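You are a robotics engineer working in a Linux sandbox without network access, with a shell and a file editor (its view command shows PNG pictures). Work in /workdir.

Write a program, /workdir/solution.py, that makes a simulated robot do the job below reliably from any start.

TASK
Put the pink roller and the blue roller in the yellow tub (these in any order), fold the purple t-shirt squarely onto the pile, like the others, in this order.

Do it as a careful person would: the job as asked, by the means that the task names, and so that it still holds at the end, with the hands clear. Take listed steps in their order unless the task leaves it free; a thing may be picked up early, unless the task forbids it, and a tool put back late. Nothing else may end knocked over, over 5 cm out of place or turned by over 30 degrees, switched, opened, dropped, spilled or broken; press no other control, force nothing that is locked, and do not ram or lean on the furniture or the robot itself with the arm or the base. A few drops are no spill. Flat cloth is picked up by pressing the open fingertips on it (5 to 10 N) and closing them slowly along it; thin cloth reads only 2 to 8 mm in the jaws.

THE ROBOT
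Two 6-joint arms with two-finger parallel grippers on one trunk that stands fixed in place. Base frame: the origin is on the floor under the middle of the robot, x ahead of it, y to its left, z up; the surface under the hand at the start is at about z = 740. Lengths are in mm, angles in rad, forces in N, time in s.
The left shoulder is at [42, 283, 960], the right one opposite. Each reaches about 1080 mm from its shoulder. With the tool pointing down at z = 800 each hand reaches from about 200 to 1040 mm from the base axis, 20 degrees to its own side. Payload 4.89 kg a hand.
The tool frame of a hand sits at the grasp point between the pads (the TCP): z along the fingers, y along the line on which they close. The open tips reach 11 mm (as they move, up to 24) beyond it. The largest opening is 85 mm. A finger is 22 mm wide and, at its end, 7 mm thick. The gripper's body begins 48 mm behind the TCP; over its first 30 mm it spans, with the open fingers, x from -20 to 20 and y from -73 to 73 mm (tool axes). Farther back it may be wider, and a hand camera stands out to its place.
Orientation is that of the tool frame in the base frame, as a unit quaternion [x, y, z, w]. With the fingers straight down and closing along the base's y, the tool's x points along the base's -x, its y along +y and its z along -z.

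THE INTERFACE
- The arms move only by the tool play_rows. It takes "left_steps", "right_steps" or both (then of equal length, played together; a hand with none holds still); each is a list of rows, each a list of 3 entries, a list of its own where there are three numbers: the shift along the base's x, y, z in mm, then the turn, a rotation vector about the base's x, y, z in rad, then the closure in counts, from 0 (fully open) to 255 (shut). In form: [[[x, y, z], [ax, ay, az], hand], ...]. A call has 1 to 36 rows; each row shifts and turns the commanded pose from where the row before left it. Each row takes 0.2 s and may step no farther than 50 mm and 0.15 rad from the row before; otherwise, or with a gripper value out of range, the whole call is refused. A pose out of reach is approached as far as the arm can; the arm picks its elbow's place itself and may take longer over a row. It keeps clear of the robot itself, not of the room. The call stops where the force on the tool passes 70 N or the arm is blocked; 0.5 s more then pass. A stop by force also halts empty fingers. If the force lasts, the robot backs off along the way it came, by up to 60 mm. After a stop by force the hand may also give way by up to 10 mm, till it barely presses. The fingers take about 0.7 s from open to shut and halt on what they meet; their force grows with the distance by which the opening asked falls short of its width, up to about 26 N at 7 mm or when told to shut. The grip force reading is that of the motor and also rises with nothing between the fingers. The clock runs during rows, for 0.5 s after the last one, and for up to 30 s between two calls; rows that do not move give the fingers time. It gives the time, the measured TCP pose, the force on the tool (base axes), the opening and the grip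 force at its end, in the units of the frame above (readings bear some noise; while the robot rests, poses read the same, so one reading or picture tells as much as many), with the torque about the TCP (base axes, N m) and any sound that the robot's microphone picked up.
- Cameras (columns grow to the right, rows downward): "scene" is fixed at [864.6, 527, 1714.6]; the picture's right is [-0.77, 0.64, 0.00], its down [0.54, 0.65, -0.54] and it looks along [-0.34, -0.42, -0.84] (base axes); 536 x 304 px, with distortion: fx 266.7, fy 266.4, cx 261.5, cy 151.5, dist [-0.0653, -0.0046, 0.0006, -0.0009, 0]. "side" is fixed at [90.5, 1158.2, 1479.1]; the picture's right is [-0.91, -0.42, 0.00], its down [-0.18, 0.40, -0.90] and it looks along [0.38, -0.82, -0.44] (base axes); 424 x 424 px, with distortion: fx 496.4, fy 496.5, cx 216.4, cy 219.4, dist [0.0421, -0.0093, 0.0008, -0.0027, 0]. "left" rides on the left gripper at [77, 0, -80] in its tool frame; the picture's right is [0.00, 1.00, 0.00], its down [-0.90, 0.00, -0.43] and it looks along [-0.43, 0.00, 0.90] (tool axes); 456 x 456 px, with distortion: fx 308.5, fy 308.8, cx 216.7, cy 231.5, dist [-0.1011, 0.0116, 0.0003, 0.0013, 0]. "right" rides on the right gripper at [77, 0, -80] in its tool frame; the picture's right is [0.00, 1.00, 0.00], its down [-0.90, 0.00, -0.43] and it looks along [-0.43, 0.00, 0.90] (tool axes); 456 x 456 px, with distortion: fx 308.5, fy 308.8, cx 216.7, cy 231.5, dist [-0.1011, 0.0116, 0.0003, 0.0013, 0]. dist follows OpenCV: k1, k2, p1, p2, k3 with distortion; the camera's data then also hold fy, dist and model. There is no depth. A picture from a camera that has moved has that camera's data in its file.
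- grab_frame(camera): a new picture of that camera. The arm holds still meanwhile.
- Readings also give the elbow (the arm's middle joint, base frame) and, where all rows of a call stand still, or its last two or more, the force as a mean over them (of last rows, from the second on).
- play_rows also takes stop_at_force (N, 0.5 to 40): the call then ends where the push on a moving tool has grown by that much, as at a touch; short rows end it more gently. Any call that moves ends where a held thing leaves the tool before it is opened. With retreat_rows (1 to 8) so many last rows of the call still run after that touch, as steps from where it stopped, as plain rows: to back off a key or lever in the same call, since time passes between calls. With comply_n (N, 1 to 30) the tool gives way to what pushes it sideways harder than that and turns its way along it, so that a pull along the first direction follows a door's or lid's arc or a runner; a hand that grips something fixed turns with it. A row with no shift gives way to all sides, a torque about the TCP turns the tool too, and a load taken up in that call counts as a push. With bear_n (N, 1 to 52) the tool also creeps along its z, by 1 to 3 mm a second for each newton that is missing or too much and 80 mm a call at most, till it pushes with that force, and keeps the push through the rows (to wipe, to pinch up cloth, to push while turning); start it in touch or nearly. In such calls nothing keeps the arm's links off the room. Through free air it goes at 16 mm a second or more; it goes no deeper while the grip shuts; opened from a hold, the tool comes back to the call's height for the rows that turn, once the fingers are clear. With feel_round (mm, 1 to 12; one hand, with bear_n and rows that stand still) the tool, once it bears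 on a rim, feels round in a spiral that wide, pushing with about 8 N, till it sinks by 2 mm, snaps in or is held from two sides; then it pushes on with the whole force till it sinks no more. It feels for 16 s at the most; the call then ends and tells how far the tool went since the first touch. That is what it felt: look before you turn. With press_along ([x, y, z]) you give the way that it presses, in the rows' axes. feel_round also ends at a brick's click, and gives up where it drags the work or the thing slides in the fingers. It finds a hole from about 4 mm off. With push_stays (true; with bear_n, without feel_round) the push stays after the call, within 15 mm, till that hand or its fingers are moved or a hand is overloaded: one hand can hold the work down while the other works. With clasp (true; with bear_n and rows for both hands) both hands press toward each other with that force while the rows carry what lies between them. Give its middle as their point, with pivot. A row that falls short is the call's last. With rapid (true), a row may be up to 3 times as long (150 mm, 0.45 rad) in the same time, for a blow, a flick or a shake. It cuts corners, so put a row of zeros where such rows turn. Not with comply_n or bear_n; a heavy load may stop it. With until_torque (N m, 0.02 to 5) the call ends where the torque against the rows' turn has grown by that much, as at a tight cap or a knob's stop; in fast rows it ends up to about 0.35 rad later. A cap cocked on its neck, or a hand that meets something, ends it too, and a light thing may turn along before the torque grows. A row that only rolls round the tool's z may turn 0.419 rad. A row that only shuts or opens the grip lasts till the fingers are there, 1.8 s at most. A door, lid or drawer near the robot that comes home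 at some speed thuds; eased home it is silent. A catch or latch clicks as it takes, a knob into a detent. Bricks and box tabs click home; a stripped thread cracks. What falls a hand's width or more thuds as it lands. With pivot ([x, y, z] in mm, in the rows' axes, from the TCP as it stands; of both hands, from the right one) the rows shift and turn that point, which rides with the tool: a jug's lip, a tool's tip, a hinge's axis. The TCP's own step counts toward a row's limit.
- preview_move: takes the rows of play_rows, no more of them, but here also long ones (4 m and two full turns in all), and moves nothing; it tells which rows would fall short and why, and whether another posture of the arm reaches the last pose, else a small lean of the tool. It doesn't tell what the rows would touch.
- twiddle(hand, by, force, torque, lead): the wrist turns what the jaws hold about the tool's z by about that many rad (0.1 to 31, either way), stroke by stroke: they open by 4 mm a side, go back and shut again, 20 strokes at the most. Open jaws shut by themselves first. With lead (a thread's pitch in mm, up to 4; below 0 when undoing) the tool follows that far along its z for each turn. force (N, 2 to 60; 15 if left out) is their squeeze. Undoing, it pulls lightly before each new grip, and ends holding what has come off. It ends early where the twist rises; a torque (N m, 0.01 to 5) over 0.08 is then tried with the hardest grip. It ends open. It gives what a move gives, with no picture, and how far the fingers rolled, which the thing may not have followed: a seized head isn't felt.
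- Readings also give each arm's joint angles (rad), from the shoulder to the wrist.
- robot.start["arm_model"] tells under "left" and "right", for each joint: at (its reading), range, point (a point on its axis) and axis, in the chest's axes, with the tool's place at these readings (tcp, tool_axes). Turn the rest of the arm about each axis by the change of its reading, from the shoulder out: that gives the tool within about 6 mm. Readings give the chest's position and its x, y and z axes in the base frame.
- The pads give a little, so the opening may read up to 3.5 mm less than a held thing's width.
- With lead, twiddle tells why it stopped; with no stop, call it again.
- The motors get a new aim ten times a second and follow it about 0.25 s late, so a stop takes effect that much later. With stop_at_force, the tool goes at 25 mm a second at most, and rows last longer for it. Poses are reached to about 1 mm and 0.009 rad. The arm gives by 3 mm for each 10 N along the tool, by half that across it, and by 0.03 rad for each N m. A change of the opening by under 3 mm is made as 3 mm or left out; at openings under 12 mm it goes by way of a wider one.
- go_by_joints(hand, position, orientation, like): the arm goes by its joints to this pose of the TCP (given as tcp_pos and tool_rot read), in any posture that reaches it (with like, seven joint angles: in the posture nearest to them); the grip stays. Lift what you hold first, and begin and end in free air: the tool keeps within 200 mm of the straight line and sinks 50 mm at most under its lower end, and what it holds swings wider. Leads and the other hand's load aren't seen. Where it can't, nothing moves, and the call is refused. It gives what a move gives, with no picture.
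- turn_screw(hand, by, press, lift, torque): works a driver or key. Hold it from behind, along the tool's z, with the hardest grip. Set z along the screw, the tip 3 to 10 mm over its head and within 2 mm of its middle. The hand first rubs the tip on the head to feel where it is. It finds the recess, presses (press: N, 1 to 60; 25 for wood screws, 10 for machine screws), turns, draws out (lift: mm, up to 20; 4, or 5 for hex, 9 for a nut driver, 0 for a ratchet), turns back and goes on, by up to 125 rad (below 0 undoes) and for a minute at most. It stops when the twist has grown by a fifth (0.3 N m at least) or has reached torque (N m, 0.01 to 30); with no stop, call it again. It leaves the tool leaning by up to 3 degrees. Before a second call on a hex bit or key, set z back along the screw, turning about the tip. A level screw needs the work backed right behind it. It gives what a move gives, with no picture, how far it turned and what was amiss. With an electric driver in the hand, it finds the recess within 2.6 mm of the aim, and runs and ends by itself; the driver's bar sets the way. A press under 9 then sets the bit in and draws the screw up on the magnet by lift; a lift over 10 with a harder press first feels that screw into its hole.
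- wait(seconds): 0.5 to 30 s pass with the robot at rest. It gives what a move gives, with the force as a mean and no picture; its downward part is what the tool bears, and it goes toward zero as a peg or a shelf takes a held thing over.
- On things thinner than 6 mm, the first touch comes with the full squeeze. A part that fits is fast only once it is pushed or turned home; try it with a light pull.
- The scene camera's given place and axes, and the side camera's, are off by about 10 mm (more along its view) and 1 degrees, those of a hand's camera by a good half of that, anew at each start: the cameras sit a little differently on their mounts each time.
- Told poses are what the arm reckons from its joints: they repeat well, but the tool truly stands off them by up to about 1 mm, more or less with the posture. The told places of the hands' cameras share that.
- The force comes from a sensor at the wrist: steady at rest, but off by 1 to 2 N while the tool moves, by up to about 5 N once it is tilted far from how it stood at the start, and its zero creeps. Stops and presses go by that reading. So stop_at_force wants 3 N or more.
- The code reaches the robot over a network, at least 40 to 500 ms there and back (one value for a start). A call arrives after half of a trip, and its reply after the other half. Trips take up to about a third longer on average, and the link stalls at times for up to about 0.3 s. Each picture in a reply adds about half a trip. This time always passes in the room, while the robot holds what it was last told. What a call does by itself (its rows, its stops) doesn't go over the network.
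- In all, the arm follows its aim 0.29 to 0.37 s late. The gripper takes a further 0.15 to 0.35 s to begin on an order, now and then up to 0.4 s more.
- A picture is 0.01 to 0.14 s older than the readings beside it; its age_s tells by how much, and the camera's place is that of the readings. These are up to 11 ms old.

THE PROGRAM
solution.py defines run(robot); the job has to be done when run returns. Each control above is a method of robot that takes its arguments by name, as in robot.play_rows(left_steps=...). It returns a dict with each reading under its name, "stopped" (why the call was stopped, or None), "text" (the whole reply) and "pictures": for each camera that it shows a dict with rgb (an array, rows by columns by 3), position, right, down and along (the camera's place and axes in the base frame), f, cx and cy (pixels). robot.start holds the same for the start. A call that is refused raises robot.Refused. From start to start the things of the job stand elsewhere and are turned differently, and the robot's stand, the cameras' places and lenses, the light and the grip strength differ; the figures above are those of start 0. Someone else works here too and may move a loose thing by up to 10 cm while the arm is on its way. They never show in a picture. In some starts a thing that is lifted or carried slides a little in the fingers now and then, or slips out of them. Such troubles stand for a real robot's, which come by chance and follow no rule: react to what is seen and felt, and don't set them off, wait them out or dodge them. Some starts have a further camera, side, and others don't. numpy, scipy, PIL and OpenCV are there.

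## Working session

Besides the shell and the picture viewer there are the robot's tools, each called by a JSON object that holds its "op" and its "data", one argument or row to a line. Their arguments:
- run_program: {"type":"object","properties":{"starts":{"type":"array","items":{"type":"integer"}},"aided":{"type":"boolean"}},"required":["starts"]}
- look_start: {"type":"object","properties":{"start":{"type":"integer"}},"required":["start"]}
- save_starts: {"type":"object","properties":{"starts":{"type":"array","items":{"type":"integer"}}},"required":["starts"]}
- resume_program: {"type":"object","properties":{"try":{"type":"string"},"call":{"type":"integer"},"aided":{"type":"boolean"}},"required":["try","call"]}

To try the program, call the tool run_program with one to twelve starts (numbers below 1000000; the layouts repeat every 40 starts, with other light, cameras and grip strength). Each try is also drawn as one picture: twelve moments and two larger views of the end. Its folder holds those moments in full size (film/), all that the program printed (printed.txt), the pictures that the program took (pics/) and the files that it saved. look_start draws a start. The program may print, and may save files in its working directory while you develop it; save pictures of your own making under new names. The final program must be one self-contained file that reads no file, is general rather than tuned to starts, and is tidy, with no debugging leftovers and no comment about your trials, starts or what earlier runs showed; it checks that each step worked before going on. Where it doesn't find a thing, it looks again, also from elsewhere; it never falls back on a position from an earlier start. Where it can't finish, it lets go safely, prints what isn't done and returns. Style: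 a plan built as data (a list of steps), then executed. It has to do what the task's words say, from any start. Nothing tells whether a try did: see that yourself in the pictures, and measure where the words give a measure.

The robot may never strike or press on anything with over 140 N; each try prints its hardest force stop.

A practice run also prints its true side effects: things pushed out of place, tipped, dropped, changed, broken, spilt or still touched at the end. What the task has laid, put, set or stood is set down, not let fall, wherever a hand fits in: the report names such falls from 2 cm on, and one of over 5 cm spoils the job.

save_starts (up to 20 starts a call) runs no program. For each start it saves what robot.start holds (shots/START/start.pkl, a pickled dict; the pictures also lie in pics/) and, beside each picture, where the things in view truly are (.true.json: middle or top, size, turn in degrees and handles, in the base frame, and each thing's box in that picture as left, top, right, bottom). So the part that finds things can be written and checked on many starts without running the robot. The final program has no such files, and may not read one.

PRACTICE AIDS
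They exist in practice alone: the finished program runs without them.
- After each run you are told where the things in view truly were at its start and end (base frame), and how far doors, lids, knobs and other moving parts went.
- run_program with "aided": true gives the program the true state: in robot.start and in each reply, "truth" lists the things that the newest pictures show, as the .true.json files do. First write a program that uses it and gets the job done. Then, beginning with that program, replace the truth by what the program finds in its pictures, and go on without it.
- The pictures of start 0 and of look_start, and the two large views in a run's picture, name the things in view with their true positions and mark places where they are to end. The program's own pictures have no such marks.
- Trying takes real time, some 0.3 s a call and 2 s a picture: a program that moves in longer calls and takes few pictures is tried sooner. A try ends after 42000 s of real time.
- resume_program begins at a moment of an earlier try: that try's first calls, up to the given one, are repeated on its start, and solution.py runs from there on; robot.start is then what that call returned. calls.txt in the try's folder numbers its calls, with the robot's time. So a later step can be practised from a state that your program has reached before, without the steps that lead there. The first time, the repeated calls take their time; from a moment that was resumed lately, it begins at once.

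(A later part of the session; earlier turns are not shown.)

```bash
cd /workdir && cat src/p4.py src/dev_head.py dev/x3.py dev/x2.py dev/build.py
```

```text
# ---------------------------------------------------------------- folding

HALF_WIDTH = 107        # of a folded shirt
FOLDED_LENGTH = 232


def release_pose(hand, xy, height, yaw, way, tilt):
    """The pose at the end of a fold: the fingers point back along it, as far as reach allows."""
    for share in (1, 0.5, 0):
        p = leaned(hand, pose(xy, height, yaw, -share * tilt * way), most=0.9)
        if in_reach(hand, p):
            break
    return p


def arc(starts, ends, rise, rows):
    """Legs that carry the hands over in half an ellipse."""
    legs = []
    for done in np.arange(1, rows + 1) / rows:
        along = np.repeat([(1 - np.cos(np.pi * done)) / 2, done], 3)
        legs.append(each(lambda h: leaned(h, shifted(starts[h] + (ends[h] - starts[h]) * along,
                                                     dz=rise * np.sin(np.pi * done))), ends))
    return legs


def stroke_off(rig, hands, way, tilt, sweep):
    """Let go at the end of a fold and stroke the pinched end flat."""
    def on(distance, height):
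        return each(lambda h: leaned(h, shifted(rig.aim[h], *(distance * way), height)), hands)

    lift = 12.5 * np.sin(tilt)
    check_hold(rig, hands)
    rig.go({**on(0, lift), "jaws": each(lambda h: 25, hands)}, on(sweep, lift + 5), on(sweep + 10, 70))


def fold_in(job, side, edge, inset, slack, height, rise, tilt):
    """Pinch the shirt at a point of its side edge and turn that over the fold line."""
    rig, frame = job.rig, job.frame
    start = place(frame, (side * (edge[0] - inset), edge[1]))
    end = place(frame, (side * (2 * HALF_WIDTH - edge[0] + slack), edge[1]))
    way = unit(end - start)

    def strain(hand):
        return max(np.linalg.norm(p - shoulder(hand)) for p in (start, end + 60 * way))

    hand = "left" if side > 0 else "right"
    if strain(hand) > 1000:
        hand = min(HANDS, key=strain)
    camera_over = 2.4 * SIDE[hand] if strain(hand) > 1000 else None
    pinch(job, {hand: pinch_pose(hand, start, way, camera_over)})
    ends = {hand: release_pose(hand, end, height, rig.aim[hand][3], way, tilt)}
    note("fold", hand, edge, start, ends[hand])
    rig.go(*arc(rig.aim, ends, rise, 8 if rise > 50 else 6))
    stroke_off(rig, [hand], way, tilt, 30)


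def check_lie(job, cloth):
    """The middle of the shirt has to lie as it did when it was spread out."""
    down = on_shirt(job.frame, cloth.points)[:, 1]
    share = covered(cloth, job.frame, HALF_WIDTH - 25, 45, job.length - 25)
    note("check", share, down.min(), down.max() - job.length)
    if share < 0.96 or down.min() < -30 or down.max() > job.length + 35:
        raise Spoilt("the shirt has been pulled askew")


def fold_side(job, side):
    """Fold one side over the back: the sleeve, the hem's corner, then whatever still sticks out."""
    for _ in range(6):
        cloth = look_at_shirt(job)
        check_lie(job, cloth)
        uv = on_shirt(job.frame, cloth.points[cloth.depth[cloth.mask] > CELL]) * [side, 1] + [CELL, 0]
        upper, hem = uv[uv[:, 1] < 215], uv[abs(uv[:, 1] - job.length + 24) < 8]
        widest = uv[np.argmax(uv[:, 0])]
        note("side", side, upper[:, 0].max(), hem[:, 0].max(), widest)
        if upper[:, 0].max() > HALF_WIDTH + 50:
            tip = upper[upper[:, 0] > upper[:, 0].max() - 24]
            fold_in(job, side, (upper[:, 0].max(), min(tip[:, 1].mean(), 150)), 24, 36, 18, 75, 0.6)
        elif hem[:, 0].max() > HALF_WIDTH + 22:
            fold_in(job, side, (hem[:, 0].max(), job.length - 24), 11, 22, 11, 28, 0.45)
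        elif widest[0] > HALF_WIDTH + 20:
            fold_in(job, side, widest, 11, 12, 16, 28, 0.45)
        else:
            return
    raise Spoilt("the side does not stay folded")


def hem_ahead(job, frame, expected):
    """How far down the frame the hem lies, as the hands see it while they hold the collar end."""
    seen = []
    for hand in HANDS:
        picture = job.rig.look(hand)
        for blob in picture.blobs(PURPLE, least=3000)[:1]:
            uv = on_shirt(frame, picture.places(picture.outline(blob), 6))
            seen += [v for u, v in uv if abs(u) < HALF_WIDTH - 20 and abs(v - expected) < 45]
    note("hem", expected, len(seen), np.median(seen) if seen else None)
    return float(np.median(seen)) if len(seen) > 40 else expected


def fold_in_half(job):
    """Turn the collar end over onto the hem, having drawn the shirt nearer if it lies far off."""
    rig = job.rig
    cloth = look_at_shirt(job)
    check_lie(job, cloth)
    strip = bounding_box(cloth.points)
    note("strip", strip)
    if strip.half[1] > HALF_WIDTH + 22 or strip.half[0] < SHIRT_LENGTH / 2 - 20:
        raise Spoilt("the shirt is not folded to a strip")
    down = job.frame.down
    uv = on_shirt(job.frame, cloth.points)
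    middle = np.mean(np.percentile(uv[:, 0], [3, 97]))
    frame = Frame(place(job.frame, (middle, 0)), down)
    hem = float(np.percentile(uv[abs(uv[:, 0] - middle) < HALF_WIDTH - 20, 1], 99.5))

    def both(v, height, lean=0.0):
        return each(lambda h: release_pose(h, place(frame, (82 * SIDE[h], v)), height, rig.aim[h][3], down, lean))

    pinch_pair(job, each(lambda h: place(frame, (82 * SIDE[h], 40))), down, 50)
    draw = place(frame, (0, hem))[0] - max(job.edge + 238, 740)
    if draw > 60:
        hem -= draw
        rig.go({**both(20, 45), "step": 30}, {**both(hem - 383, 130), "step": 30},
               {**both(hem - 270, 135), "step": 35}, both(hem - 150, 112, 0.1))
    else:
        rig.go(*arc(rig.aim, both(hem - 34, 20, 0.2), 110, 12)[:7], both(hem - 150, 112, 0.1))
    check_hold(rig, HANDS)
    hem = hem_ahead(job, frame, hem)
    rig.go(*[both(hem - back, height, 0.2) for back, height in ((105, 92), (72, 68), (47, 44), (34, 20))])
    stroke_off(rig, HANDS, down, 0.2, 45)
    folded_box(look_at_shirt(job, height=12))


def folded_box(cloth):
    """The box of the folded shirt, if it is square and of the right size."""
    box = squared(bounding_box(cloth.points))
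    fill = cloth.area / (4 * box.half.prod())
    note("package", box, fill)
    if abs(2 * box.half[0] - FOLDED_LENGTH - 6) > 24 or abs(box.half[1] - HALF_WIDTH - 2) > 11 or fill < 0.85:
        raise Spoilt("the shirt is not folded squarely")
    return box


# ---------------------------------------------------------------- the pile

def laying_poses(pile, length):
    """The hands' poses above the pile, where the shirt's end touches it, and where it lies."""
    def both(ahead, height):
        return each(lambda h: leaned(h, pose(pile.centre + turned((ahead, 82 * SIDE[h]), pile.yaw), PILE_HEIGHT + height,
                                             pile.yaw - QUARTER * SIDE[h], 0.6 * heading(pile.yaw)), most=0.6))

    far, near = length / 2 - 6, 29 - length / 2
    return both(far, length + 15), both(far, length - 25), both((far + near) / 2, length / 2 - 4), both(near, 16)


def push_pose(hand, xy, height, yaw, lean):
    """A pose for pushing along y with both open fingertips side by side."""
    outward, most = (np.array([1.0, 0]), 0.15) if hand == "right" else (np.array([0, -1.0]), 0.65)
    return with_tips(leaned(hand, pose(xy, height, yaw, (0, lean)), outward, most), 85)


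def fetch_pile(job):
    """Slide the pile toward the middle until both hands can lay the shirt on it."""
    rig = job.rig

    def reached(slide):
        poses = laying_poses(job.pile._replace(centre=job.pile.centre + [0, slide]), FOLDED_LENGTH + 8)
        return all(in_reach(hand, p[hand], 806) for p in poses for hand in HANDS)

    def tips(y, height, tilt=0.0):
        return {"right": push_pose("right", (job.pile.centre[0] + 4, y), height, QUARTER, -tilt)}

    for _ in range(3):
        job.find_pile()
        slide = next((s for s in range(0, 700, 10) if reached(s)), None)
        note("slide", slide)
        if slide == 0:
            return
        if slide is None:
            raise Setback("the pile cannot be reached with both hands")
        side = job.pile.centre[1] - job.pile.half[1]
        tilt = 0.65 if side - job.wall < 230 else 0.0          # keeps the wrist off the wall
        start, end = side - 26 - 32 * tilt, side - 14 + max(slide + 15, 150 * tilt)
        rig.go(tips(start + 130 * tilt, 160, tilt), tips(start, 50, tilt))
        rig.go(tips(start, 3, tilt), stop_at_force=10)
        rig.go({**tips(min(end, start + 130), 3), "step": 22}, {**tips(end, 3), "step": 28}, tips(end - 15, 60))
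        job.pile = job.pile._replace(centre=job.pile.centre + [0, end + 14 - side])
    raise Setback("the pile does not come within reach")


def return_pile(job, loaded=True):
    """Slide the pile back to where it stood; the left hand begins if the right cannot get behind it."""
    rig, home = job.rig, job.pile_home

    def tips(hand, centre, gap, height):
        xy = centre + [4, home.half[1] + gap]
        return {hand: push_pose(hand, xy, height, QUARTER * SIDE[hand], -0.2)}

    for _ in range(5):
        job.find_pile(loaded)
        centre = job.pile.centre
        if centre[1] - home.centre[1] < 20:
            break
        hand = "right" if in_reach("right", tips("right", centre, 46, 40)["right"]) else "left"
        goal = home.centre if hand == "right" else centre - [0, 110]
        rig.go({hand: leaned(hand, tips(hand, centre, 46, 130)[hand]), OTHER[hand]: job.rest(OTHER[hand])},
               tips(hand, centre, 46, 50))
        rig.go(tips(hand, centre, 46, 3), stop_at_force=10)
        rig.go(*[{**tips(hand, centre + (goal - centre) * done, 17, 3), "step": 25} for done in (0, 0.25, 0.5, 0.75, 1)],
               tips(hand, goal, 40, 90))
        job.pile = job.pile._replace(centre=goal)
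    if np.linalg.norm(job.pile.centre - home.centre) > 40:
        raise Setback("the pile is not back in its place")


def on_pile(job):
    """The map of the folded shirt if it lies on the pile, else None."""
    picture = job.look_down("right", job.pile.centre + [0, 20])
    points = picture.places(picture.mask(PURPLE), PILE_HEIGHT + 12)
    if (outside(job.pile, points) < 0).sum() < 3000:
        return None
    return cloth_in(job, [picture], PILE_HEIGHT + 12)


def lay_on_pile(job):
    """Lift the folded shirt by its fold and lay it on the pile, again if it is off the pile's edges."""
    rig = job.rig
    pile = job.pile._replace(centre=job.pile.centre + [3, 2])
    correction = np.zeros(2)
    cloth = on_pile(job) or look_at_shirt(job, height=12)
    for _ in range(3):
        box = folded_box(cloth)
        frame = Frame(box.centre, heading(box.yaw))
        uv = on_shirt(frame, cloth.points)
        points = each(lambda h: place(frame, (80 * SIDE[h], uv[abs(uv[:, 0] - 80 * SIDE[h]) < 10, 1].min() + 15)))
        pinch_pair(job, points, frame.down, 50)
        length = 2 * box.half[0]
        above, touch, midway, down = laying_poses(pile._replace(centre=pile.centre + correction), length)
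        lifts = [each(lambda h: leaned(h, rig.aim[h] + [ahead, 0, up, 0, lean, 0]))
                 for ahead, up, lean in ((20, 55, 0), (80, 170, 0.15), (110, above[HANDS[0]][2] - rig.aim["left"][2], 0.3))]
        rig.go(*lifts, {**above, "step": 30}, {**above, "rows": 2})
        check_hold(rig, HANDS)
        rig.go({**touch, "step": 20}, {**midway, "step": 28}, {**down, "step": 28})
        check_hold(rig, HANDS)
        rig.go({**each(lambda h: shifted(down[h], dz=8)), "jaws": each(lambda h: 30)},
               each(lambda h: shifted(down[h], dx=-40, dz=18)), each(lambda h: leaned(h, shifted(down[h], dx=-50, dz=100))))
        cloth = on_pile(job)
        if cloth is None:
            raise Spoilt("the shirt is not on the pile")
        box = folded_box(cloth)
        off = np.abs(turned(corners(box) - corners(pile._replace(half=box.half)), -pile.yaw)).max()
        note("on pile", box.centre - pile.centre, box.yaw - pile.yaw, off)
        if off < 14:
            return
        correction -= np.clip(0.6 * (box.centre - pile.centre), -12, 12)
    if off > 22:
        raise Setback("the shirt does not lie squarely on the pile")


def check_all(job):
    """See that the rollers are still in the tub, and take the hands clear."""
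    for colour in (PINK, BLUE):
        put_roller(job, colour)
    job.rig.go(each(job.rest))


# ---------------------------------------------------------------- the plan

Step = namedtuple("Step", "name action arguments if_spoilt")
TAKE_OUT, SPREAD_OUT = "take the t-shirt out", "spread the t-shirt out"
PLAN = [
    Step("look the table over", survey, (), None),
    Step("put the pink roller in the tub", put_roller, (PINK,), None),
    Step("put the blue roller in the tub", put_roller, (BLUE,), None),
    Step(TAKE_OUT, take_out, (), TAKE_OUT),
    Step(SPREAD_OUT, spread_out, (), TAKE_OUT),
    Step("fold its right side in", fold_side, (-1,), SPREAD_OUT),
    Step("fold its left side in", fold_side, (1,), SPREAD_OUT),
    Step("fold it in half", fold_in_half, (), SPREAD_OUT),
    Step("slide the pile within reach of both hands", fetch_pile, (), None),
    Step("lay the t-shirt on the pile", lay_on_pile, (), TAKE_OUT),
    Step("slide the pile back", return_pile, (), None),
    Step("check the rollers and take the hands clear", check_all, (), None),
]
TRIES_A_STEP = 4
TIME_LIMIT = 1800       # s of the robot's time


def execute(job, plan):
    """Work through the plan; gives the steps that are left undone."""
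    at = tries = 0
    while at < len(plan) and job.rig.reading["t"] < TIME_LIMIT:
        step = plan[at]
        note("STEP", step.name)
        try:
            step.action(job, *step.arguments)
            at, tries = at + 1, 0
        except (Setback, job.rig.robot.Refused) as trouble:
            print(f"{step.name}: {trouble}")
            note("SETBACK", step.name, trouble)
            let_go(job)
            tries += 1
            if isinstance(trouble, Spoilt) or tries == TRIES_A_STEP:
                if step.if_spoilt is None:
                    break
                at, tries = [s.name for s in plan].index(step.if_spoilt), 0
    return plan[at:]


def run(robot):
    job = Job(robot)
    undone = execute(job, PLAN)
    if undone:
        let_go(job)
        print("Not done: " + "; ".join(step.name for step in undone))
import time as _time, builtins as _b, os as _os
np.set_printoptions(suppress=True,precision=1,linewidth=250)
def _f(x):
    if isinstance(x,(float,np.floating)): return '%.3g'%x if abs(x)<10 else '%.0f'%x
    if isinstance(x,np.ndarray): return '['+' '.join(_f(v) for v in x)+']'
    if isinstance(x,dict): return '{'+' '.join(f'{k}:{_f(v)}' for k,v in x.items())+'}'
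    if isinstance(x,(tuple,list)): return '('+' '.join(_f(v) for v in x)+')'
    return str(x)
def note(*a):
    s=' '.join(_f(x) for x in a)
    if _os.environ.get('NOTE'): _b.print(s); return
    with open('log.txt','a') as f: f.write(s+'\n')
class Spy:
    def __init__(s,r): s.r=r; s.start=r.start; s.Refused=r.Refused; s.n=0; s.t0=_time.time(); s.truth=None
    def __getattr__(s,name):
        def call(**kw):
            t=_time.time(); out=getattr(s.r,name)(**kw); s.n+=1
            if 'truth' in out: s.truth=out['truth']
            if name=='grab_frame':
                note(f'#{s.n} picture',kw['camera'])
                for t in (out.get('truth') or []):
                    if 'own_corners' in t: note('   TRUTH',t['name'][:6],t['own_corners'],'neck',t.get('neck'),'open',t.get('lies_open'))
            elif 't' in out:
                hs=[h for h in HANDS if h+'_steps' in kw]
                note(f"#{s.n} t={out['t']} rows={len(kw[hs[0]+'_steps']) if hs else 0} real={_time.time()-s.t0:.0f}",*[f"{h[0]}:{_f(np.round(out[h+'_tcp_pos']))} F{_f(np.array(out[h+'_ft_force']))} o={out[h+'_opening']}" for h in hs],{k:v for k,v in kw.items() if 'steps' not in k} or '',(out['stopped'] or '')[:70],*[l[:200] for l in out['text'].split('\n') if 'reach' in l])
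            return out
        return call
    def side(s):
        try: s.grab_frame(camera='side')
        except s.Refused: s.grab_frame(camera='scene')
def run(robot):
    import traceback
    robot=Spy(robot); job=Job(robot); rig=job.rig
    def tr():
        for t in robot.truth or []:
            if 'folded' in t['name']: note('   T',t['name'][7:11],t['centre'][:2],t['yaw'])
    try:
        survey(job); tr()
        job.middle=float(np.clip(0,job.pile.centre[1]+490,job.pile.centre[1]+540))
        try: fetch_pile(job)
        except Setback as e: note('SETBACK',e); let_go(job)
        tr()
        try:
            above,touch,midway,down=laying_poses(job.pile,232)
            rig.go(each(lambda h:leaned(h,pose((job.edge+200,job.middle+82*SIDE[h]),280,-QUARTER*SIDE[h],(.3,0)))))
            rig.go(above,touch,midway,down)
            rig.go(each(lambda h: shifted(down[h], dx=-40, dz=18)), each(lambda h: leaned(h, shifted(down[h], dx=-50, dz=100))))
        except Setback as e: note('SETBACK',e); let_go(job)
        return_pile(job,False); tr()
    except Exception: note('CRASH',traceback.format_exc())
TIME_LIMIT=560
def dump(job):
    import pickle; pickle.dump({k:v for k,v in job.__dict__.items() if k in('edge','middle','wall')}|{h:(job.rig.eyes[h].offset,job.rig.eyes[h].wood) for h in HANDS},open('job.pkl','wb'))
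class Late(Exception): pass
def run(robot):
    import traceback
    robot=Spy(robot); job=Job(robot); look=job.rig.look
    def timed(h):
        if job.rig.reading['t']>TIME_LIMIT: raise Late()
        return look(h)
    job.rig.look=timed
    def wrap(st):
        def act(job,*a):
            note('JOB',robot.n,repr({k:[np.asarray(x).tolist() for x in v] if isinstance(v,tuple) else v for k,v in job.__dict__.items() if k not in('rig','rollers')}).replace('np.float64',''))
            if job.edge: dump(job)
            st.action(job,*a)
        return st._replace(action=act)
    try: note('UNDONE',[s.name for s in execute(job,[wrap(s) for s in PLAN])]); robot.side()
    except Exception: note('CRASH',traceback.format_exc())
    dump(job)
import sys,re,glob
mode=sys.argv[1]
parts=[open(f).read() for f in sorted(glob.glob('/workdir/src/p[0-9].py'))]
src=''.join(parts)
if mode=='final':
    src='\n'.join(l for l in src.split('\n') if not re.match(r'\s*note\(',l))
    open('/workdir/solution.py','w').write(src.rstrip()+'\n')
else:
    src+='\n'+open('/workdir/src/dev_head.py').read()
    open('/workdir/dev/sol.py','w').write(src)
    if mode!='lib':
        open('/workdir/solution.py','w').write(src+'\n'+''.join(open(f).read() for f in sys.argv[2:]))
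```

{"op": "run_program", "data": {
  "starts": [36,4,21,11,34,3,12,15,37,7,26,27],
  "aided": true
}}

```text
start 36: the program ran to its end; ended at 44 s after 28 calls; force stops 0; side effects: pressed on wallx- with the arm or base; picture: runs/017_start36/film.png
truly, at the start (base frame, mm): pink roller middle [427.0, -172.0, 756.0], turned 173.0 degrees; roller tub top [349.0, -368.0, 744.0], turned -110.0 degrees; blue roller middle [355.0, -212.0, 756.0], turned 39.0 degrees; purple pyjama t-shirt middle [603.0, 422.0, 770.0], its own corners (two of the hem, then the upper outer ends) [[706.0, 380.0, 746.0], [558.0, 324.0, 746.0], [593.0, 361.0, 759.0], [671.0, 468.0, 745.0]], the middle of its top edge [524.0, 424.0, 745.0], 22% lying open; white laundry basket middle [607.0, 403.0, 770.0], turned 12.0 degrees; folded pink t-shirt middle [578.0, -481.0, 771.0], turned -89.0 degrees; folded green t-shirt middle [586.0, -476.0, 750.0], turned -91.0 degrees
truly, at the end (base frame, mm): pink roller middle [427.0, -172.0, 756.0], turned 173.0 degrees; roller tub top [349.0, -368.0, 744.0], turned -110.0 degrees; blue roller middle [355.0, -212.0, 756.0], turned 39.0 degrees; purple pyjama t-shirt middle [603.0, 422.0, 770.0], its own corners (two of the hem, then the upper outer ends) [[706.0, 380.0, 746.0], [558.0, 324.0, 746.0], [593.0, 361.0, 759.0], [671.0, 468.0, 745.0]], the middle of its top edge [524.0, 424.0, 745.0], 22% lying open; folded pink t-shirt middle [578.0, -481.0, 771.0], turned -89.0 degrees; folded green t-shirt middle [586.0, -476.0, 750.0], turned -91.0 degrees; white laundry basket middle [607.0, 403.0, 770.0], turned 12.0 degrees; yellow tub middle [349.0, -368.0, 765.0], turned -110.0 degrees; white globe bulb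 middle [598.0, 664.0, 777.0], turned 90.0 degrees; grey bulb tray middle [518.0, 697.0, 751.0], turned -90.0 degrees

start 4: the program ran to its end; ended at 72 s after 38 calls; force stops 0; side effects: none; picture: runs/017_start4/film.png
truly, at the start (base frame, mm): pink roller middle [361.0, -221.0, 756.0], turned 16.0 degrees; blue roller middle [341.0, -334.0, 756.0], turned -32.0 degrees; purple pyjama t-shirt middle [594.0, 336.0, 770.0], its own corners (two of the hem, then the upper outer ends) [[684.0, 269.0, 746.0], [526.0, 253.0, 746.0], [569.0, 280.0, 759.0], [672.0, 363.0, 745.0]], the middle of its top edge [520.0, 359.0, 745.0], 22% lying open; folded pink t-shirt middle [578.0, -581.0, 771.0], turned -89.0 degrees; folded green t-shirt middle [586.0, -576.0, 750.0], turned -91.0 degrees; white laundry basket middle [593.0, 317.0, 770.0], turned -4.0 degrees; yellow tub middle [369.0, -515.0, 765.0], turned -88.0 degrees
truly, at the end (base frame, mm): pink roller middle [361.0, -221.0, 756.0], turned 16.0 degrees; blue roller middle [341.0, -334.0, 756.0], turned -32.0 degrees; purple pyjama t-shirt middle [594.0, 336.0, 770.0], its own corners (two of the hem, then the upper outer ends) [[684.0, 269.0, 746.0], [526.0, 253.0, 746.0], [569.0, 280.0, 759.0], [672.0, 363.0, 745.0]], the middle of its top edge [520.0, 359.0, 745.0], 22% lying open; folded pink t-shirt middle [564.0, -573.0, 771.0], turned -93.0 degrees; folded green t-shirt middle [576.0, -578.0, 750.0], turned -94.0 degrees; white laundry basket middle [593.0, 317.0, 770.0], turned -4.0 degrees; white globe bulb middle [598.0, 564.0, 777.0], turned 90.0 degrees; yellow tub middle [369.0, -515.0, 765.0], turned -88.0 degrees; grey bulb tray middle [518.0, 597.0,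 751.0], turned -90.0 degrees

start 21: the program ran to its end; ended at 39 s after 28 calls; force stops 0; side effects: none; picture: runs/017_start21/film.png
truly, at the start (base frame, mm): pink roller middle [484.0, -149.0, 756.0], turned -166.0 degrees; roller tub top [376.0, -348.0, 744.0], turned -81.0 degrees; blue roller middle [476.0, -69.0, 756.0], turned 101.0 degrees; purple pyjama t-shirt middle [611.0, 468.0, 770.0], its own corners (two of the hem, then the upper outer ends) [[721.0, 451.0, 746.0], [589.0, 363.0, 746.0], [615.0, 407.0, 759.0], [667.0, 528.0, 745.0]], the middle of its top edge [534.0, 454.0, 745.0], 22% lying open; white laundry basket middle [619.0, 451.0, 770.0], turned 24.0 degrees; folded pink t-shirt middle [628.0, -431.0, 771.0], turned -89.0 degrees; folded green t-shirt middle [636.0, -426.0, 750.0], turned -91.0 degrees
truly, at the end (base frame, mm): pink roller middle [484.0, -149.0, 756.0], turned -166.0 degrees; blue roller middle [476.0, -69.0, 756.0], turned 101.0 degrees; purple pyjama t-shirt middle [611.0, 468.0, 770.0], its own corners (two of the hem, then the upper outer ends) [[721.0, 451.0, 746.0], [589.0, 363.0, 746.0], [615.0, 407.0, 759.0], [667.0, 528.0, 745.0]], the middle of its top edge [534.0, 454.0, 745.0], 22% lying open; folded pink t-shirt middle [628.0, -431.0, 771.0], turned -89.0 degrees; folded green t-shirt middle [636.0, -426.0, 750.0], turned -91.0 degrees; white laundry basket middle [619.0, 451.0, 770.0], turned 24.0 degrees; white globe bulb middle [488.0, 714.0, 777.0], turned 90.0 degrees; white globe bulb middle [488.0, 780.0, 777.0], turned 90.0 degrees; yellow tub middle [376.0, -348.0, 765.0], turned -81.0 degrees; white globe bulb middle [648.0, 714.0, 777.0], turned 90.0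 degrees; grey bulb tray middle [568.0, 747.0, 751.0], turned -90.0 degrees

start 11: the program ran to its end; ended at 69 s after 37 calls; force stops 0; side effects: none; picture: runs/017_start11/film.png
truly, at the start (base frame, mm): pink roller middle [481.0, -179.0, 756.0], turned -28.0 degrees; roller tub top [347.0, -419.0, 744.0], turned -88.0 degrees; blue roller middle [419.0, -204.0, 756.0], turned -179.0 degrees; purple pyjama t-shirt middle [690.0, 386.0, 770.0], its own corners (two of the hem, then the upper outer ends) [[791.0, 338.0, 746.0], [640.0, 292.0, 746.0], [677.0, 326.0, 759.0], [761.0, 428.0, 745.0]], the middle of its top edge [612.0, 394.0, 745.0], 22% lying open; white laundry basket middle [693.0, 367.0, 770.0], turned 8.0 degrees; folded pink t-shirt middle [628.0, -531.0, 771.0], turned -89.0 degrees; folded green t-shirt middle [637.0, -526.0, 750.0], turned -91.0 degrees; yellow tub middle [347.0, -419.0, 765.0], turned -88.0 degrees
truly, at the end (base frame, mm): pink roller middle [481.0, -179.0, 756.0], turned -28.0 degrees; roller tub top [347.0, -419.0, 744.0], turned -88.0 degrees; blue roller middle [419.0, -204.0, 756.0], turned -179.0 degrees; purple pyjama t-shirt middle [690.0, 386.0, 770.0], its own corners (two of the hem, then the upper outer ends) [[791.0, 338.0, 746.0], [640.0, 292.0, 746.0], [677.0, 326.0, 759.0], [761.0, 428.0, 745.0]], the middle of its top edge [612.0, 394.0, 745.0], 22% lying open; folded pink t-shirt middle [613.0, -519.0, 771.0], turned -93.0 degrees; folded green t-shirt middle [626.0, -524.0, 750.0], turned -95.0 degrees; white laundry basket middle [693.0, 367.0, 770.0], turned 8.0 degrees; grey bulb tray middle [568.0, 647.0, 751.0], turned -90.0 degrees

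start 34: the program ran to its end; ended at 76 s after 37 calls; force stops 0; side effects: none; picture: runs/017_start34/film.png
truly, at the start (base frame, mm): pink roller middle [535.0, -377.0, 756.0], turned 11.0 degrees; roller tub top [407.0, -627.0, 744.0], turned -102.0 degrees; blue roller middle [466.0, -380.0, 756.0], turned -145.0 degrees; purple pyjama t-shirt middle [718.0, 260.0, 770.0], its own corners (two of the hem, then the upper outer ends) [[813.0, 200.0, 746.0], [657.0, 171.0, 746.0], [698.0, 201.0, 759.0], [793.0, 293.0, 745.0]], the middle of its top edge [641.0, 276.0, 745.0], 22% lying open; yellow tub middle [407.0, -627.0, 765.0], turned -102.0 degrees; white laundry basket middle [718.0, 241.0, 770.0], turned 2.0 degrees; folded pink t-shirt middle [678.0, -681.0, 771.0], turned -89.0 degrees; folded green t-shirt middle [687.0, -676.0, 750.0], turned -91.0 degrees
truly, at the end (base frame, mm): pink roller middle [495.0, -356.0, 757.0], turned -142.0 degrees; roller tub top [407.0, -627.0, 744.0], turned -102.0 degrees; blue roller middle [466.0, -380.0, 756.0], turned -145.0 degrees; purple pyjama t-shirt middle [718.0, 260.0, 770.0], its own corners (two of the hem, then the upper outer ends) [[813.0, 200.0, 746.0], [657.0, 171.0, 746.0], [698.0, 201.0, 759.0], [793.0, 293.0, 745.0]], the middle of its top edge [641.0, 276.0, 745.0], 22% lying open; folded pink t-shirt middle [664.0, -672.0, 771.0], turned -93.0 degrees; folded green t-shirt middle [677.0, -677.0, 750.0], turned -95.0 degrees; white globe bulb middle [538.0, 464.0, 777.0], turned 90.0 degrees; white globe bulb middle [618.0, 464.0, 777.0], turned 90.0 degrees; white globe bulb middle [538.0, 530.0, 777.0], turned 90.0 degrees; white laundry basket middle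 [718.0, 241.0, 770.0], turned 2.0 degrees; white globe bulb middle [618.0, 530.0, 777.0], turned 90.0 degrees; white globe bulb middle [698.0, 464.0, 777.0], turned 90.0 degrees; grey bulb tray middle [618.0, 497.0, 751.0], turned -90.0 degrees; yellow tub middle [407.0, -627.0, 765.0], turned -102.0 degrees

start 3: the program ran to its end; ended at 62 s after 40 calls; force stops 0; side effects: none; picture: runs/017_start3/film.png
truly, at the start (base frame, mm): pink roller middle [458.0, -119.0, 756.0], turned -16.0 degrees; roller tub top [417.0, -435.0, 744.0], turned -129.0 degrees; blue roller middle [539.0, -253.0, 756.0], turned 13.0 degrees; purple pyjama t-shirt middle [688.0, 423.0, 770.0], its own corners (two of the hem, then the upper outer ends) [[790.0, 379.0, 746.0], [641.0, 326.0, 746.0], [676.0, 362.0, 759.0], [757.0, 467.0, 745.0]], the middle of its top edge [609.0, 428.0, 745.0], 22% lying open; white laundry basket middle [691.0, 404.0, 770.0], turned 10.0 degrees; folded pink t-shirt middle [678.0, -481.0, 771.0], turned -89.0 degrees; folded green t-shirt middle [686.0, -476.0, 750.0], turned -91.0 degrees; yellow tub middle [417.0, -435.0, 765.0], turned -129.0 degrees; white globe bulb middle [618.0, 664.0, 777.0], turned 90.0 degrees; white globe bulb middle [698.0, 664.0, 777.0], turned 90.0 degrees; white globe bulb middle [538.0, 664.0, 777.0], turned 90.0 degrees
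truly, at the end (base frame, mm): pink roller middle [458.0, -119.0, 756.0], turned -16.0 degrees; roller tub top [417.0, -435.0, 744.0], turned -129.0 degrees; blue roller middle [539.0, -253.0, 756.0], turned 13.0 degrees; purple pyjama t-shirt middle [688.0, 423.0, 770.0], its own corners (two of the hem, then the upper outer ends) [[790.0, 379.0, 746.0], [641.0, 326.0, 746.0], [676.0, 362.0, 759.0], [757.0, 467.0, 745.0]], the middle of its top edge [609.0, 428.0, 745.0], 22% lying open; folded pink t-shirt middle [662.0, -476.0, 771.0], turned -93.0 degrees; folded green t-shirt middle [675.0, -481.0, 750.0], turned -95.0 degrees; white globe bulb middle [538.0, 664.0, 777.0], turned 90.0 degrees; white laundry basket middle [691.0, 404.0, 770.0], turned 10.0 degrees; white globe bulb middle [618.0, 664.0, 777.0], turned 90.0 degrees; white globe bulb middle [538.0, 730.0, 777.0], turned 90.0 degrees; yellow tub middle [417.0, -435.0, 765.0], turned -129.0 degrees; white globe bulb middle [698.0, 664.0, 777.0], turned 90.0 degrees; white globe bulb middle [618.0, 730.0, 777.0], turned 90.0 degrees

start 12: the program ran to its end; ended at 63 s after 37 calls; force stops 0; side effects: none; picture: runs/017_start12/film.png
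truly, at the start (base frame, mm): pink roller middle [590.0, -207.0, 756.0], turned -7.0 degrees; roller tub top [462.0, -394.0, 744.0], turned -106.0 degrees; blue roller middle [503.0, -179.0, 756.0], turned 170.0 degrees; purple pyjama t-shirt middle [760.0, 370.0, 770.0], its own corners (two of the hem, then the upper outer ends) [[826.0, 280.0, 746.0], [670.0, 310.0, 746.0], [720.0, 323.0, 759.0], [842.0, 373.0, 745.0]], the middle of its top edge [695.0, 414.0, 745.0], 22% lying open; white laundry basket middle [753.0, 352.0, 770.0], turned -20.0 degrees; folded pink t-shirt middle [728.0, -531.0, 771.0], turned -89.0 degrees; yellow tub middle [462.0, -394.0, 765.0], turned -106.0 degrees; folded green t-shirt middle [736.0, -526.0, 750.0], turned -91.0 degrees
truly, at the end (base frame, mm): pink roller middle [590.0, -207.0, 756.0], turned -7.0 degrees; roller tub top [462.0, -394.0, 744.0], turned -106.0 degrees; blue roller middle [503.0, -179.0, 756.0], turned 170.0 degrees; purple pyjama t-shirt middle [760.0, 370.0, 770.0], its own corners (two of the hem, then the upper outer ends) [[826.0, 280.0, 746.0], [670.0, 310.0, 746.0], [720.0, 323.0, 759.0], [842.0, 373.0, 745.0]], the middle of its top edge [695.0, 414.0, 745.0], 22% lying open; folded pink t-shirt middle [714.0, -519.0, 771.0], turned -93.0 degrees; folded green t-shirt middle [726.0, -523.0, 750.0], turned -95.0 degrees; white globe bulb middle [588.0, 614.0, 777.0], turned 90.0 degrees; white globe bulb middle [668.0, 614.0, 777.0], turned 90.0 degrees; white globe bulb middle [588.0, 680.0, 777.0], turned 90.0 degrees; white laundry basket middle [753.0, 352.0, 770.0], turned -20.0 degrees; white globe bulb middle [668.0, 680.0, 777.0], turned 90.0 degrees; grey bulb tray middle [668.0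, 647.0, 751.0], turned -90.0 degrees; yellow tub middle [462.0, -394.0, 765.0], turned -106.0 degrees

start 15: the program ran to its end; ended at 70 s after 37 calls; force stops 0; side effects: none; picture: runs/017_start15/film.png
truly, at the start (base frame, mm): pink roller middle [610.0, -217.0, 756.0], turned -30.0 degrees; roller tub top [539.0, -451.0, 744.0], turned -103.0 degrees; blue roller middle [550.0, -310.0, 756.0], turned 3.0 degrees; purple pyjama t-shirt middle [751.0, 326.0, 770.0], its own corners (two of the hem, then the upper outer ends) [[854.0, 282.0, 746.0], [705.0, 229.0, 746.0], [740.0, 265.0, 759.0], [820.0, 370.0, 745.0]], the middle of its top edge [673.0, 330.0, 745.0], 22% lying open; white laundry basket middle [755.0, 307.0, 770.0], turned 10.0 degrees; yellow tub middle [539.0, -451.0, 765.0], turned -103.0 degrees; folded pink t-shirt middle [778.0, -581.0, 771.0], turned -89.0 degrees; folded green t-shirt middle [786.0, -576.0, 750.0], turned -91.0 degrees; white globe bulb middle [638.0, 564.0, 777.0], turned 90.0 degrees; white globe bulb middle [718.0, 564.0, 777.0], turned 90.0 degrees
truly, at the end (base frame, mm): pink roller middle [610.0, -217.0, 756.0], turned -30.0 degrees; roller tub top [539.0, -451.0, 744.0], turned -103.0 degrees; blue roller middle [550.0, -310.0, 756.0], turned 3.0 degrees; purple pyjama t-shirt middle [751.0, 326.0, 770.0], its own corners (two of the hem, then the upper outer ends) [[854.0, 282.0, 746.0], [705.0, 229.0, 746.0], [740.0, 265.0, 759.0], [820.0, 370.0, 745.0]], the middle of its top edge [673.0, 330.0, 745.0], 22% lying open; folded pink t-shirt middle [763.0, -572.0, 771.0], turned -94.0 degrees; folded green t-shirt middle [774.0, -578.0, 750.0], turned -95.0 degrees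; white globe bulb middle [638.0, 564.0, 777.0], turned 90.0 degrees; white globe bulb middle [718.0, 564.0, 777.0], turned 90.0 degrees; white globe bulb middle [638.0, 630.0, 777.0], turned 90.0 degrees; white laundry basket middle [755.0, 307.0, 770.0], turned 10.0 degrees; yellow tub middle [539.0, -451.0, 765.0], turned -103.0 degrees; white globe bulb middle [718.0, 630.0, 777.0], turned 90.0 degrees; grey bulb tray middle [718.0, 597.0, 751.0], turned -90.0 degrees; white globe bulb middle [798.0, 564.0, 777.0], turned 90.0 degrees

start 37: the program ran to its end; ended at 71 s after 40 calls; force stops 0; side effects: none; picture: runs/017_start37/film.png
truly, at the start (base frame, mm): pink roller middle [700.0, -100.0, 756.0], turned 41.0 degrees; roller tub top [589.0, -359.0, 744.0], turned -76.0 degrees; blue roller middle [634.0, -109.0, 756.0], turned 148.0 degrees; purple pyjama t-shirt middle [781.0, 507.0, 770.0], its own corners (two of the hem, then the upper outer ends) [[873.0, 444.0, 746.0], [717.0, 421.0, 746.0], [759.0, 450.0, 759.0], [858.0, 537.0, 745.0]], the middle of its top edge [706.0, 527.0, 745.0], 22% lying open; white laundry basket middle [781.0, 488.0, 770.0], turned -1.0 degrees; yellow tub middle [589.0, -359.0, 765.0], turned -76.0 degrees; white globe bulb middle [688.0, 714.0, 777.0], turned 90.0 degrees; white globe bulb middle [768.0, 714.0, 777.0], turned 90.0 degrees; white globe bulb middle [848.0, 714.0, 777.0], turned 90.0 degrees; grey bulb tray middle [768.0, 747.0, 751.0], turned -90.0 degrees; folded pink t-shirt middle [828.0, -431.0, 771.0], turned -89.0 degrees; folded green t-shirt middle [836.0, -426.0, 750.0], turned -91.0 degrees
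truly, at the end (base frame, mm): pink roller middle [700.0, -100.0, 756.0], turned 41.0 degrees; roller tub top [589.0, -359.0, 744.0], turned -76.0 degrees; blue roller middle [634.0, -109.0, 756.0], turned 148.0 degrees; purple pyjama t-shirt middle [781.0, 507.0, 770.0], its own corners (two of the hem, then the upper outer ends) [[873.0, 444.0, 746.0], [717.0, 421.0, 746.0], [759.0, 450.0, 759.0], [858.0, 537.0, 745.0]], the middle of its top edge [706.0, 527.0, 745.0], 22% lying open; folded pink t-shirt middle [811.0, -421.0, 771.0], turned -97.0 degrees; folded green t-shirt middle [823.0, -426.0, 750.0], turned -94.0 degrees; yellow tub middle [589.0, -359.0, 765.0], turned -76.0 degrees; white globe bulb middle [688.0, 714.0, 777.0], turned 90.0 degrees; white laundry basket middle [781.0, 488.0, 770.0], turned -1.0 degrees; white globe bulb middle [768.0, 714.0, 777.0], turned 90.0 degrees

start 7: the program ran to its end; ended at 76 s after 37 calls; force stops 0; side effects: none; picture: runs/017_start7/film.png
truly, at the start (base frame, mm): pink roller middle [754.0, -177.0, 756.0], turned 164.0 degrees; roller tub top [667.0, -381.0, 744.0], turned -89.0 degrees; blue roller middle [645.0, -191.0, 756.0], turned 5.0 degrees; purple pyjama t-shirt middle [905.0, 433.0, 770.0], its own corners (two of the hem, then the upper outer ends) [[999.0, 373.0, 746.0], [843.0, 345.0, 746.0], [885.0, 375.0, 759.0], [980.0, 466.0, 745.0]], the middle of its top edge [828.0, 450.0, 745.0], 22% lying open; yellow tub middle [667.0, -381.0, 765.0], turned -89.0 degrees; white laundry basket middle [906.0, 414.0, 770.0], turned 1.0 degrees; white globe bulb middle [738.0, 664.0, 777.0], turned 90.0 degrees
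truly, at the end (base frame, mm): pink roller middle [683.0, -114.0, 757.0], turned -12.0 degrees; roller tub top [667.0, -381.0, 744.0], turned -89.0 degrees; blue roller middle [645.0, -191.0, 756.0], turned 5.0 degrees; purple pyjama t-shirt middle [905.0, 433.0, 770.0], its own corners (two of the hem, then the upper outer ends) [[999.0, 373.0, 746.0], [843.0, 345.0, 746.0], [885.0, 375.0, 759.0], [980.0, 466.0, 745.0]], the middle of its top edge [828.0, 450.0, 745.0], 22% lying open; folded pink t-shirt middle [862.0, -469.0, 771.0], turned -94.0 degrees; folded green t-shirt middle [875.0, -473.0, 750.0], turned -95.0 degrees; yellow tub middle [667.0, -381.0, 765.0], turned -89.0 degrees; white globe bulb middle [738.0, 664.0, 777.0], turned 90.0 degrees

start 26: the program ran to its end; ended at 75 s after 40 calls; force stops 0; side effects: pyjama pile was pushed out of place; pyjama pile is still touched; picture: runs/017_start26/film.png
truly, at the start (base frame, mm): pink roller middle [721.0, -170.0, 756.0], turned -176.0 degrees; roller tub top [705.0, -420.0, 744.0], turned -88.0 degrees; blue roller middle [688.0, -289.0, 756.0], turned -4.0 degrees; purple pyjama t-shirt middle [912.0, 382.0, 770.0], its own corners (two of the hem, then the upper outer ends) [[1003.0, 318.0, 746.0], [846.0, 298.0, 746.0], [888.0, 325.0, 759.0], [989.0, 411.0, 745.0]], the middle of its top edge [836.0, 403.0, 745.0], 22% lying open; yellow tub middle [705.0, -420.0, 765.0], turned -88.0 degrees
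truly, at the end (base frame, mm): pink roller middle [721.0, -170.0, 756.0], turned -176.0 degrees; roller tub top [705.0, -420.0, 744.0], turned -88.0 degrees; blue roller middle [688.0, -289.0, 756.0], turned -4.0 degrees; purple pyjama t-shirt middle [912.0, 382.0, 770.0], its own corners (two of the hem, then the upper outer ends) [[1003.0, 318.0, 746.0], [846.0, 298.0, 746.0], [888.0, 325.0, 759.0], [989.0, 411.0, 745.0]], the middle of its top edge [836.0, 403.0, 745.0], 22% lying open; folded green t-shirt middle [920.0, -239.0, 750.0], turned -95.0 degrees; folded pink t-shirt middle [906.0, -241.0, 771.0], turned -93.0 degrees; yellow tub middle [705.0, -420.0, 765.0], turned -88.0 degrees

start 27: the program ran to its end; ended at 70 s after 35 calls; force stops 0; side effects: pyjama pile was pushed out of place; pyjama pile is still touched; pyjama pile is still touched; picture: runs/017_start27/film.png
truly, at the start (base frame, mm): pink roller middle [702.0, -270.0, 756.0], turned 174.0 degrees; roller tub top [682.0, -600.0, 744.0], turned -81.0 degrees; blue roller middle [748.0, -358.0, 756.0], turned 158.0 degrees; purple pyjama t-shirt middle [911.0, 274.0, 770.0], its own corners (two of the hem, then the upper outer ends) [[981.0, 187.0, 746.0], [824.0, 210.0, 746.0], [873.0, 225.0, 759.0], [993.0, 281.0, 745.0]], the middle of its top edge [844.0, 314.0, 745.0], 22% lying open; yellow tub middle [682.0, -600.0, 765.0], turned -81.0 degrees
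truly, at the end (base frame, mm): pink roller middle [702.0, -270.0, 756.0], turned 174.0 degrees; roller tub top [682.0, -600.0, 744.0], turned -81.0 degrees; blue roller middle [748.0, -358.0, 756.0], turned 158.0 degrees; purple pyjama t-shirt middle [911.0, 274.0, 770.0], its own corners (two of the hem, then the upper outer ends) [[981.0, 187.0, 746.0], [824.0, 210.0, 746.0], [873.0, 225.0, 759.0], [993.0, 281.0, 745.0]], the middle of its top edge [844.0, 314.0, 745.0], 22% lying open; folded green t-shirt middle [920.0, -210.0, 750.0], turned -94.0 degrees; folded pink t-shirt middle [906.0, -212.0, 771.0], turned -92.0 degrees; white laundry basket middle [905.0, 256.0, 770.0], turned -17.0 degrees; yellow tub middle [682.0, -600.0, 765.0], turned -81.0 degrees
```

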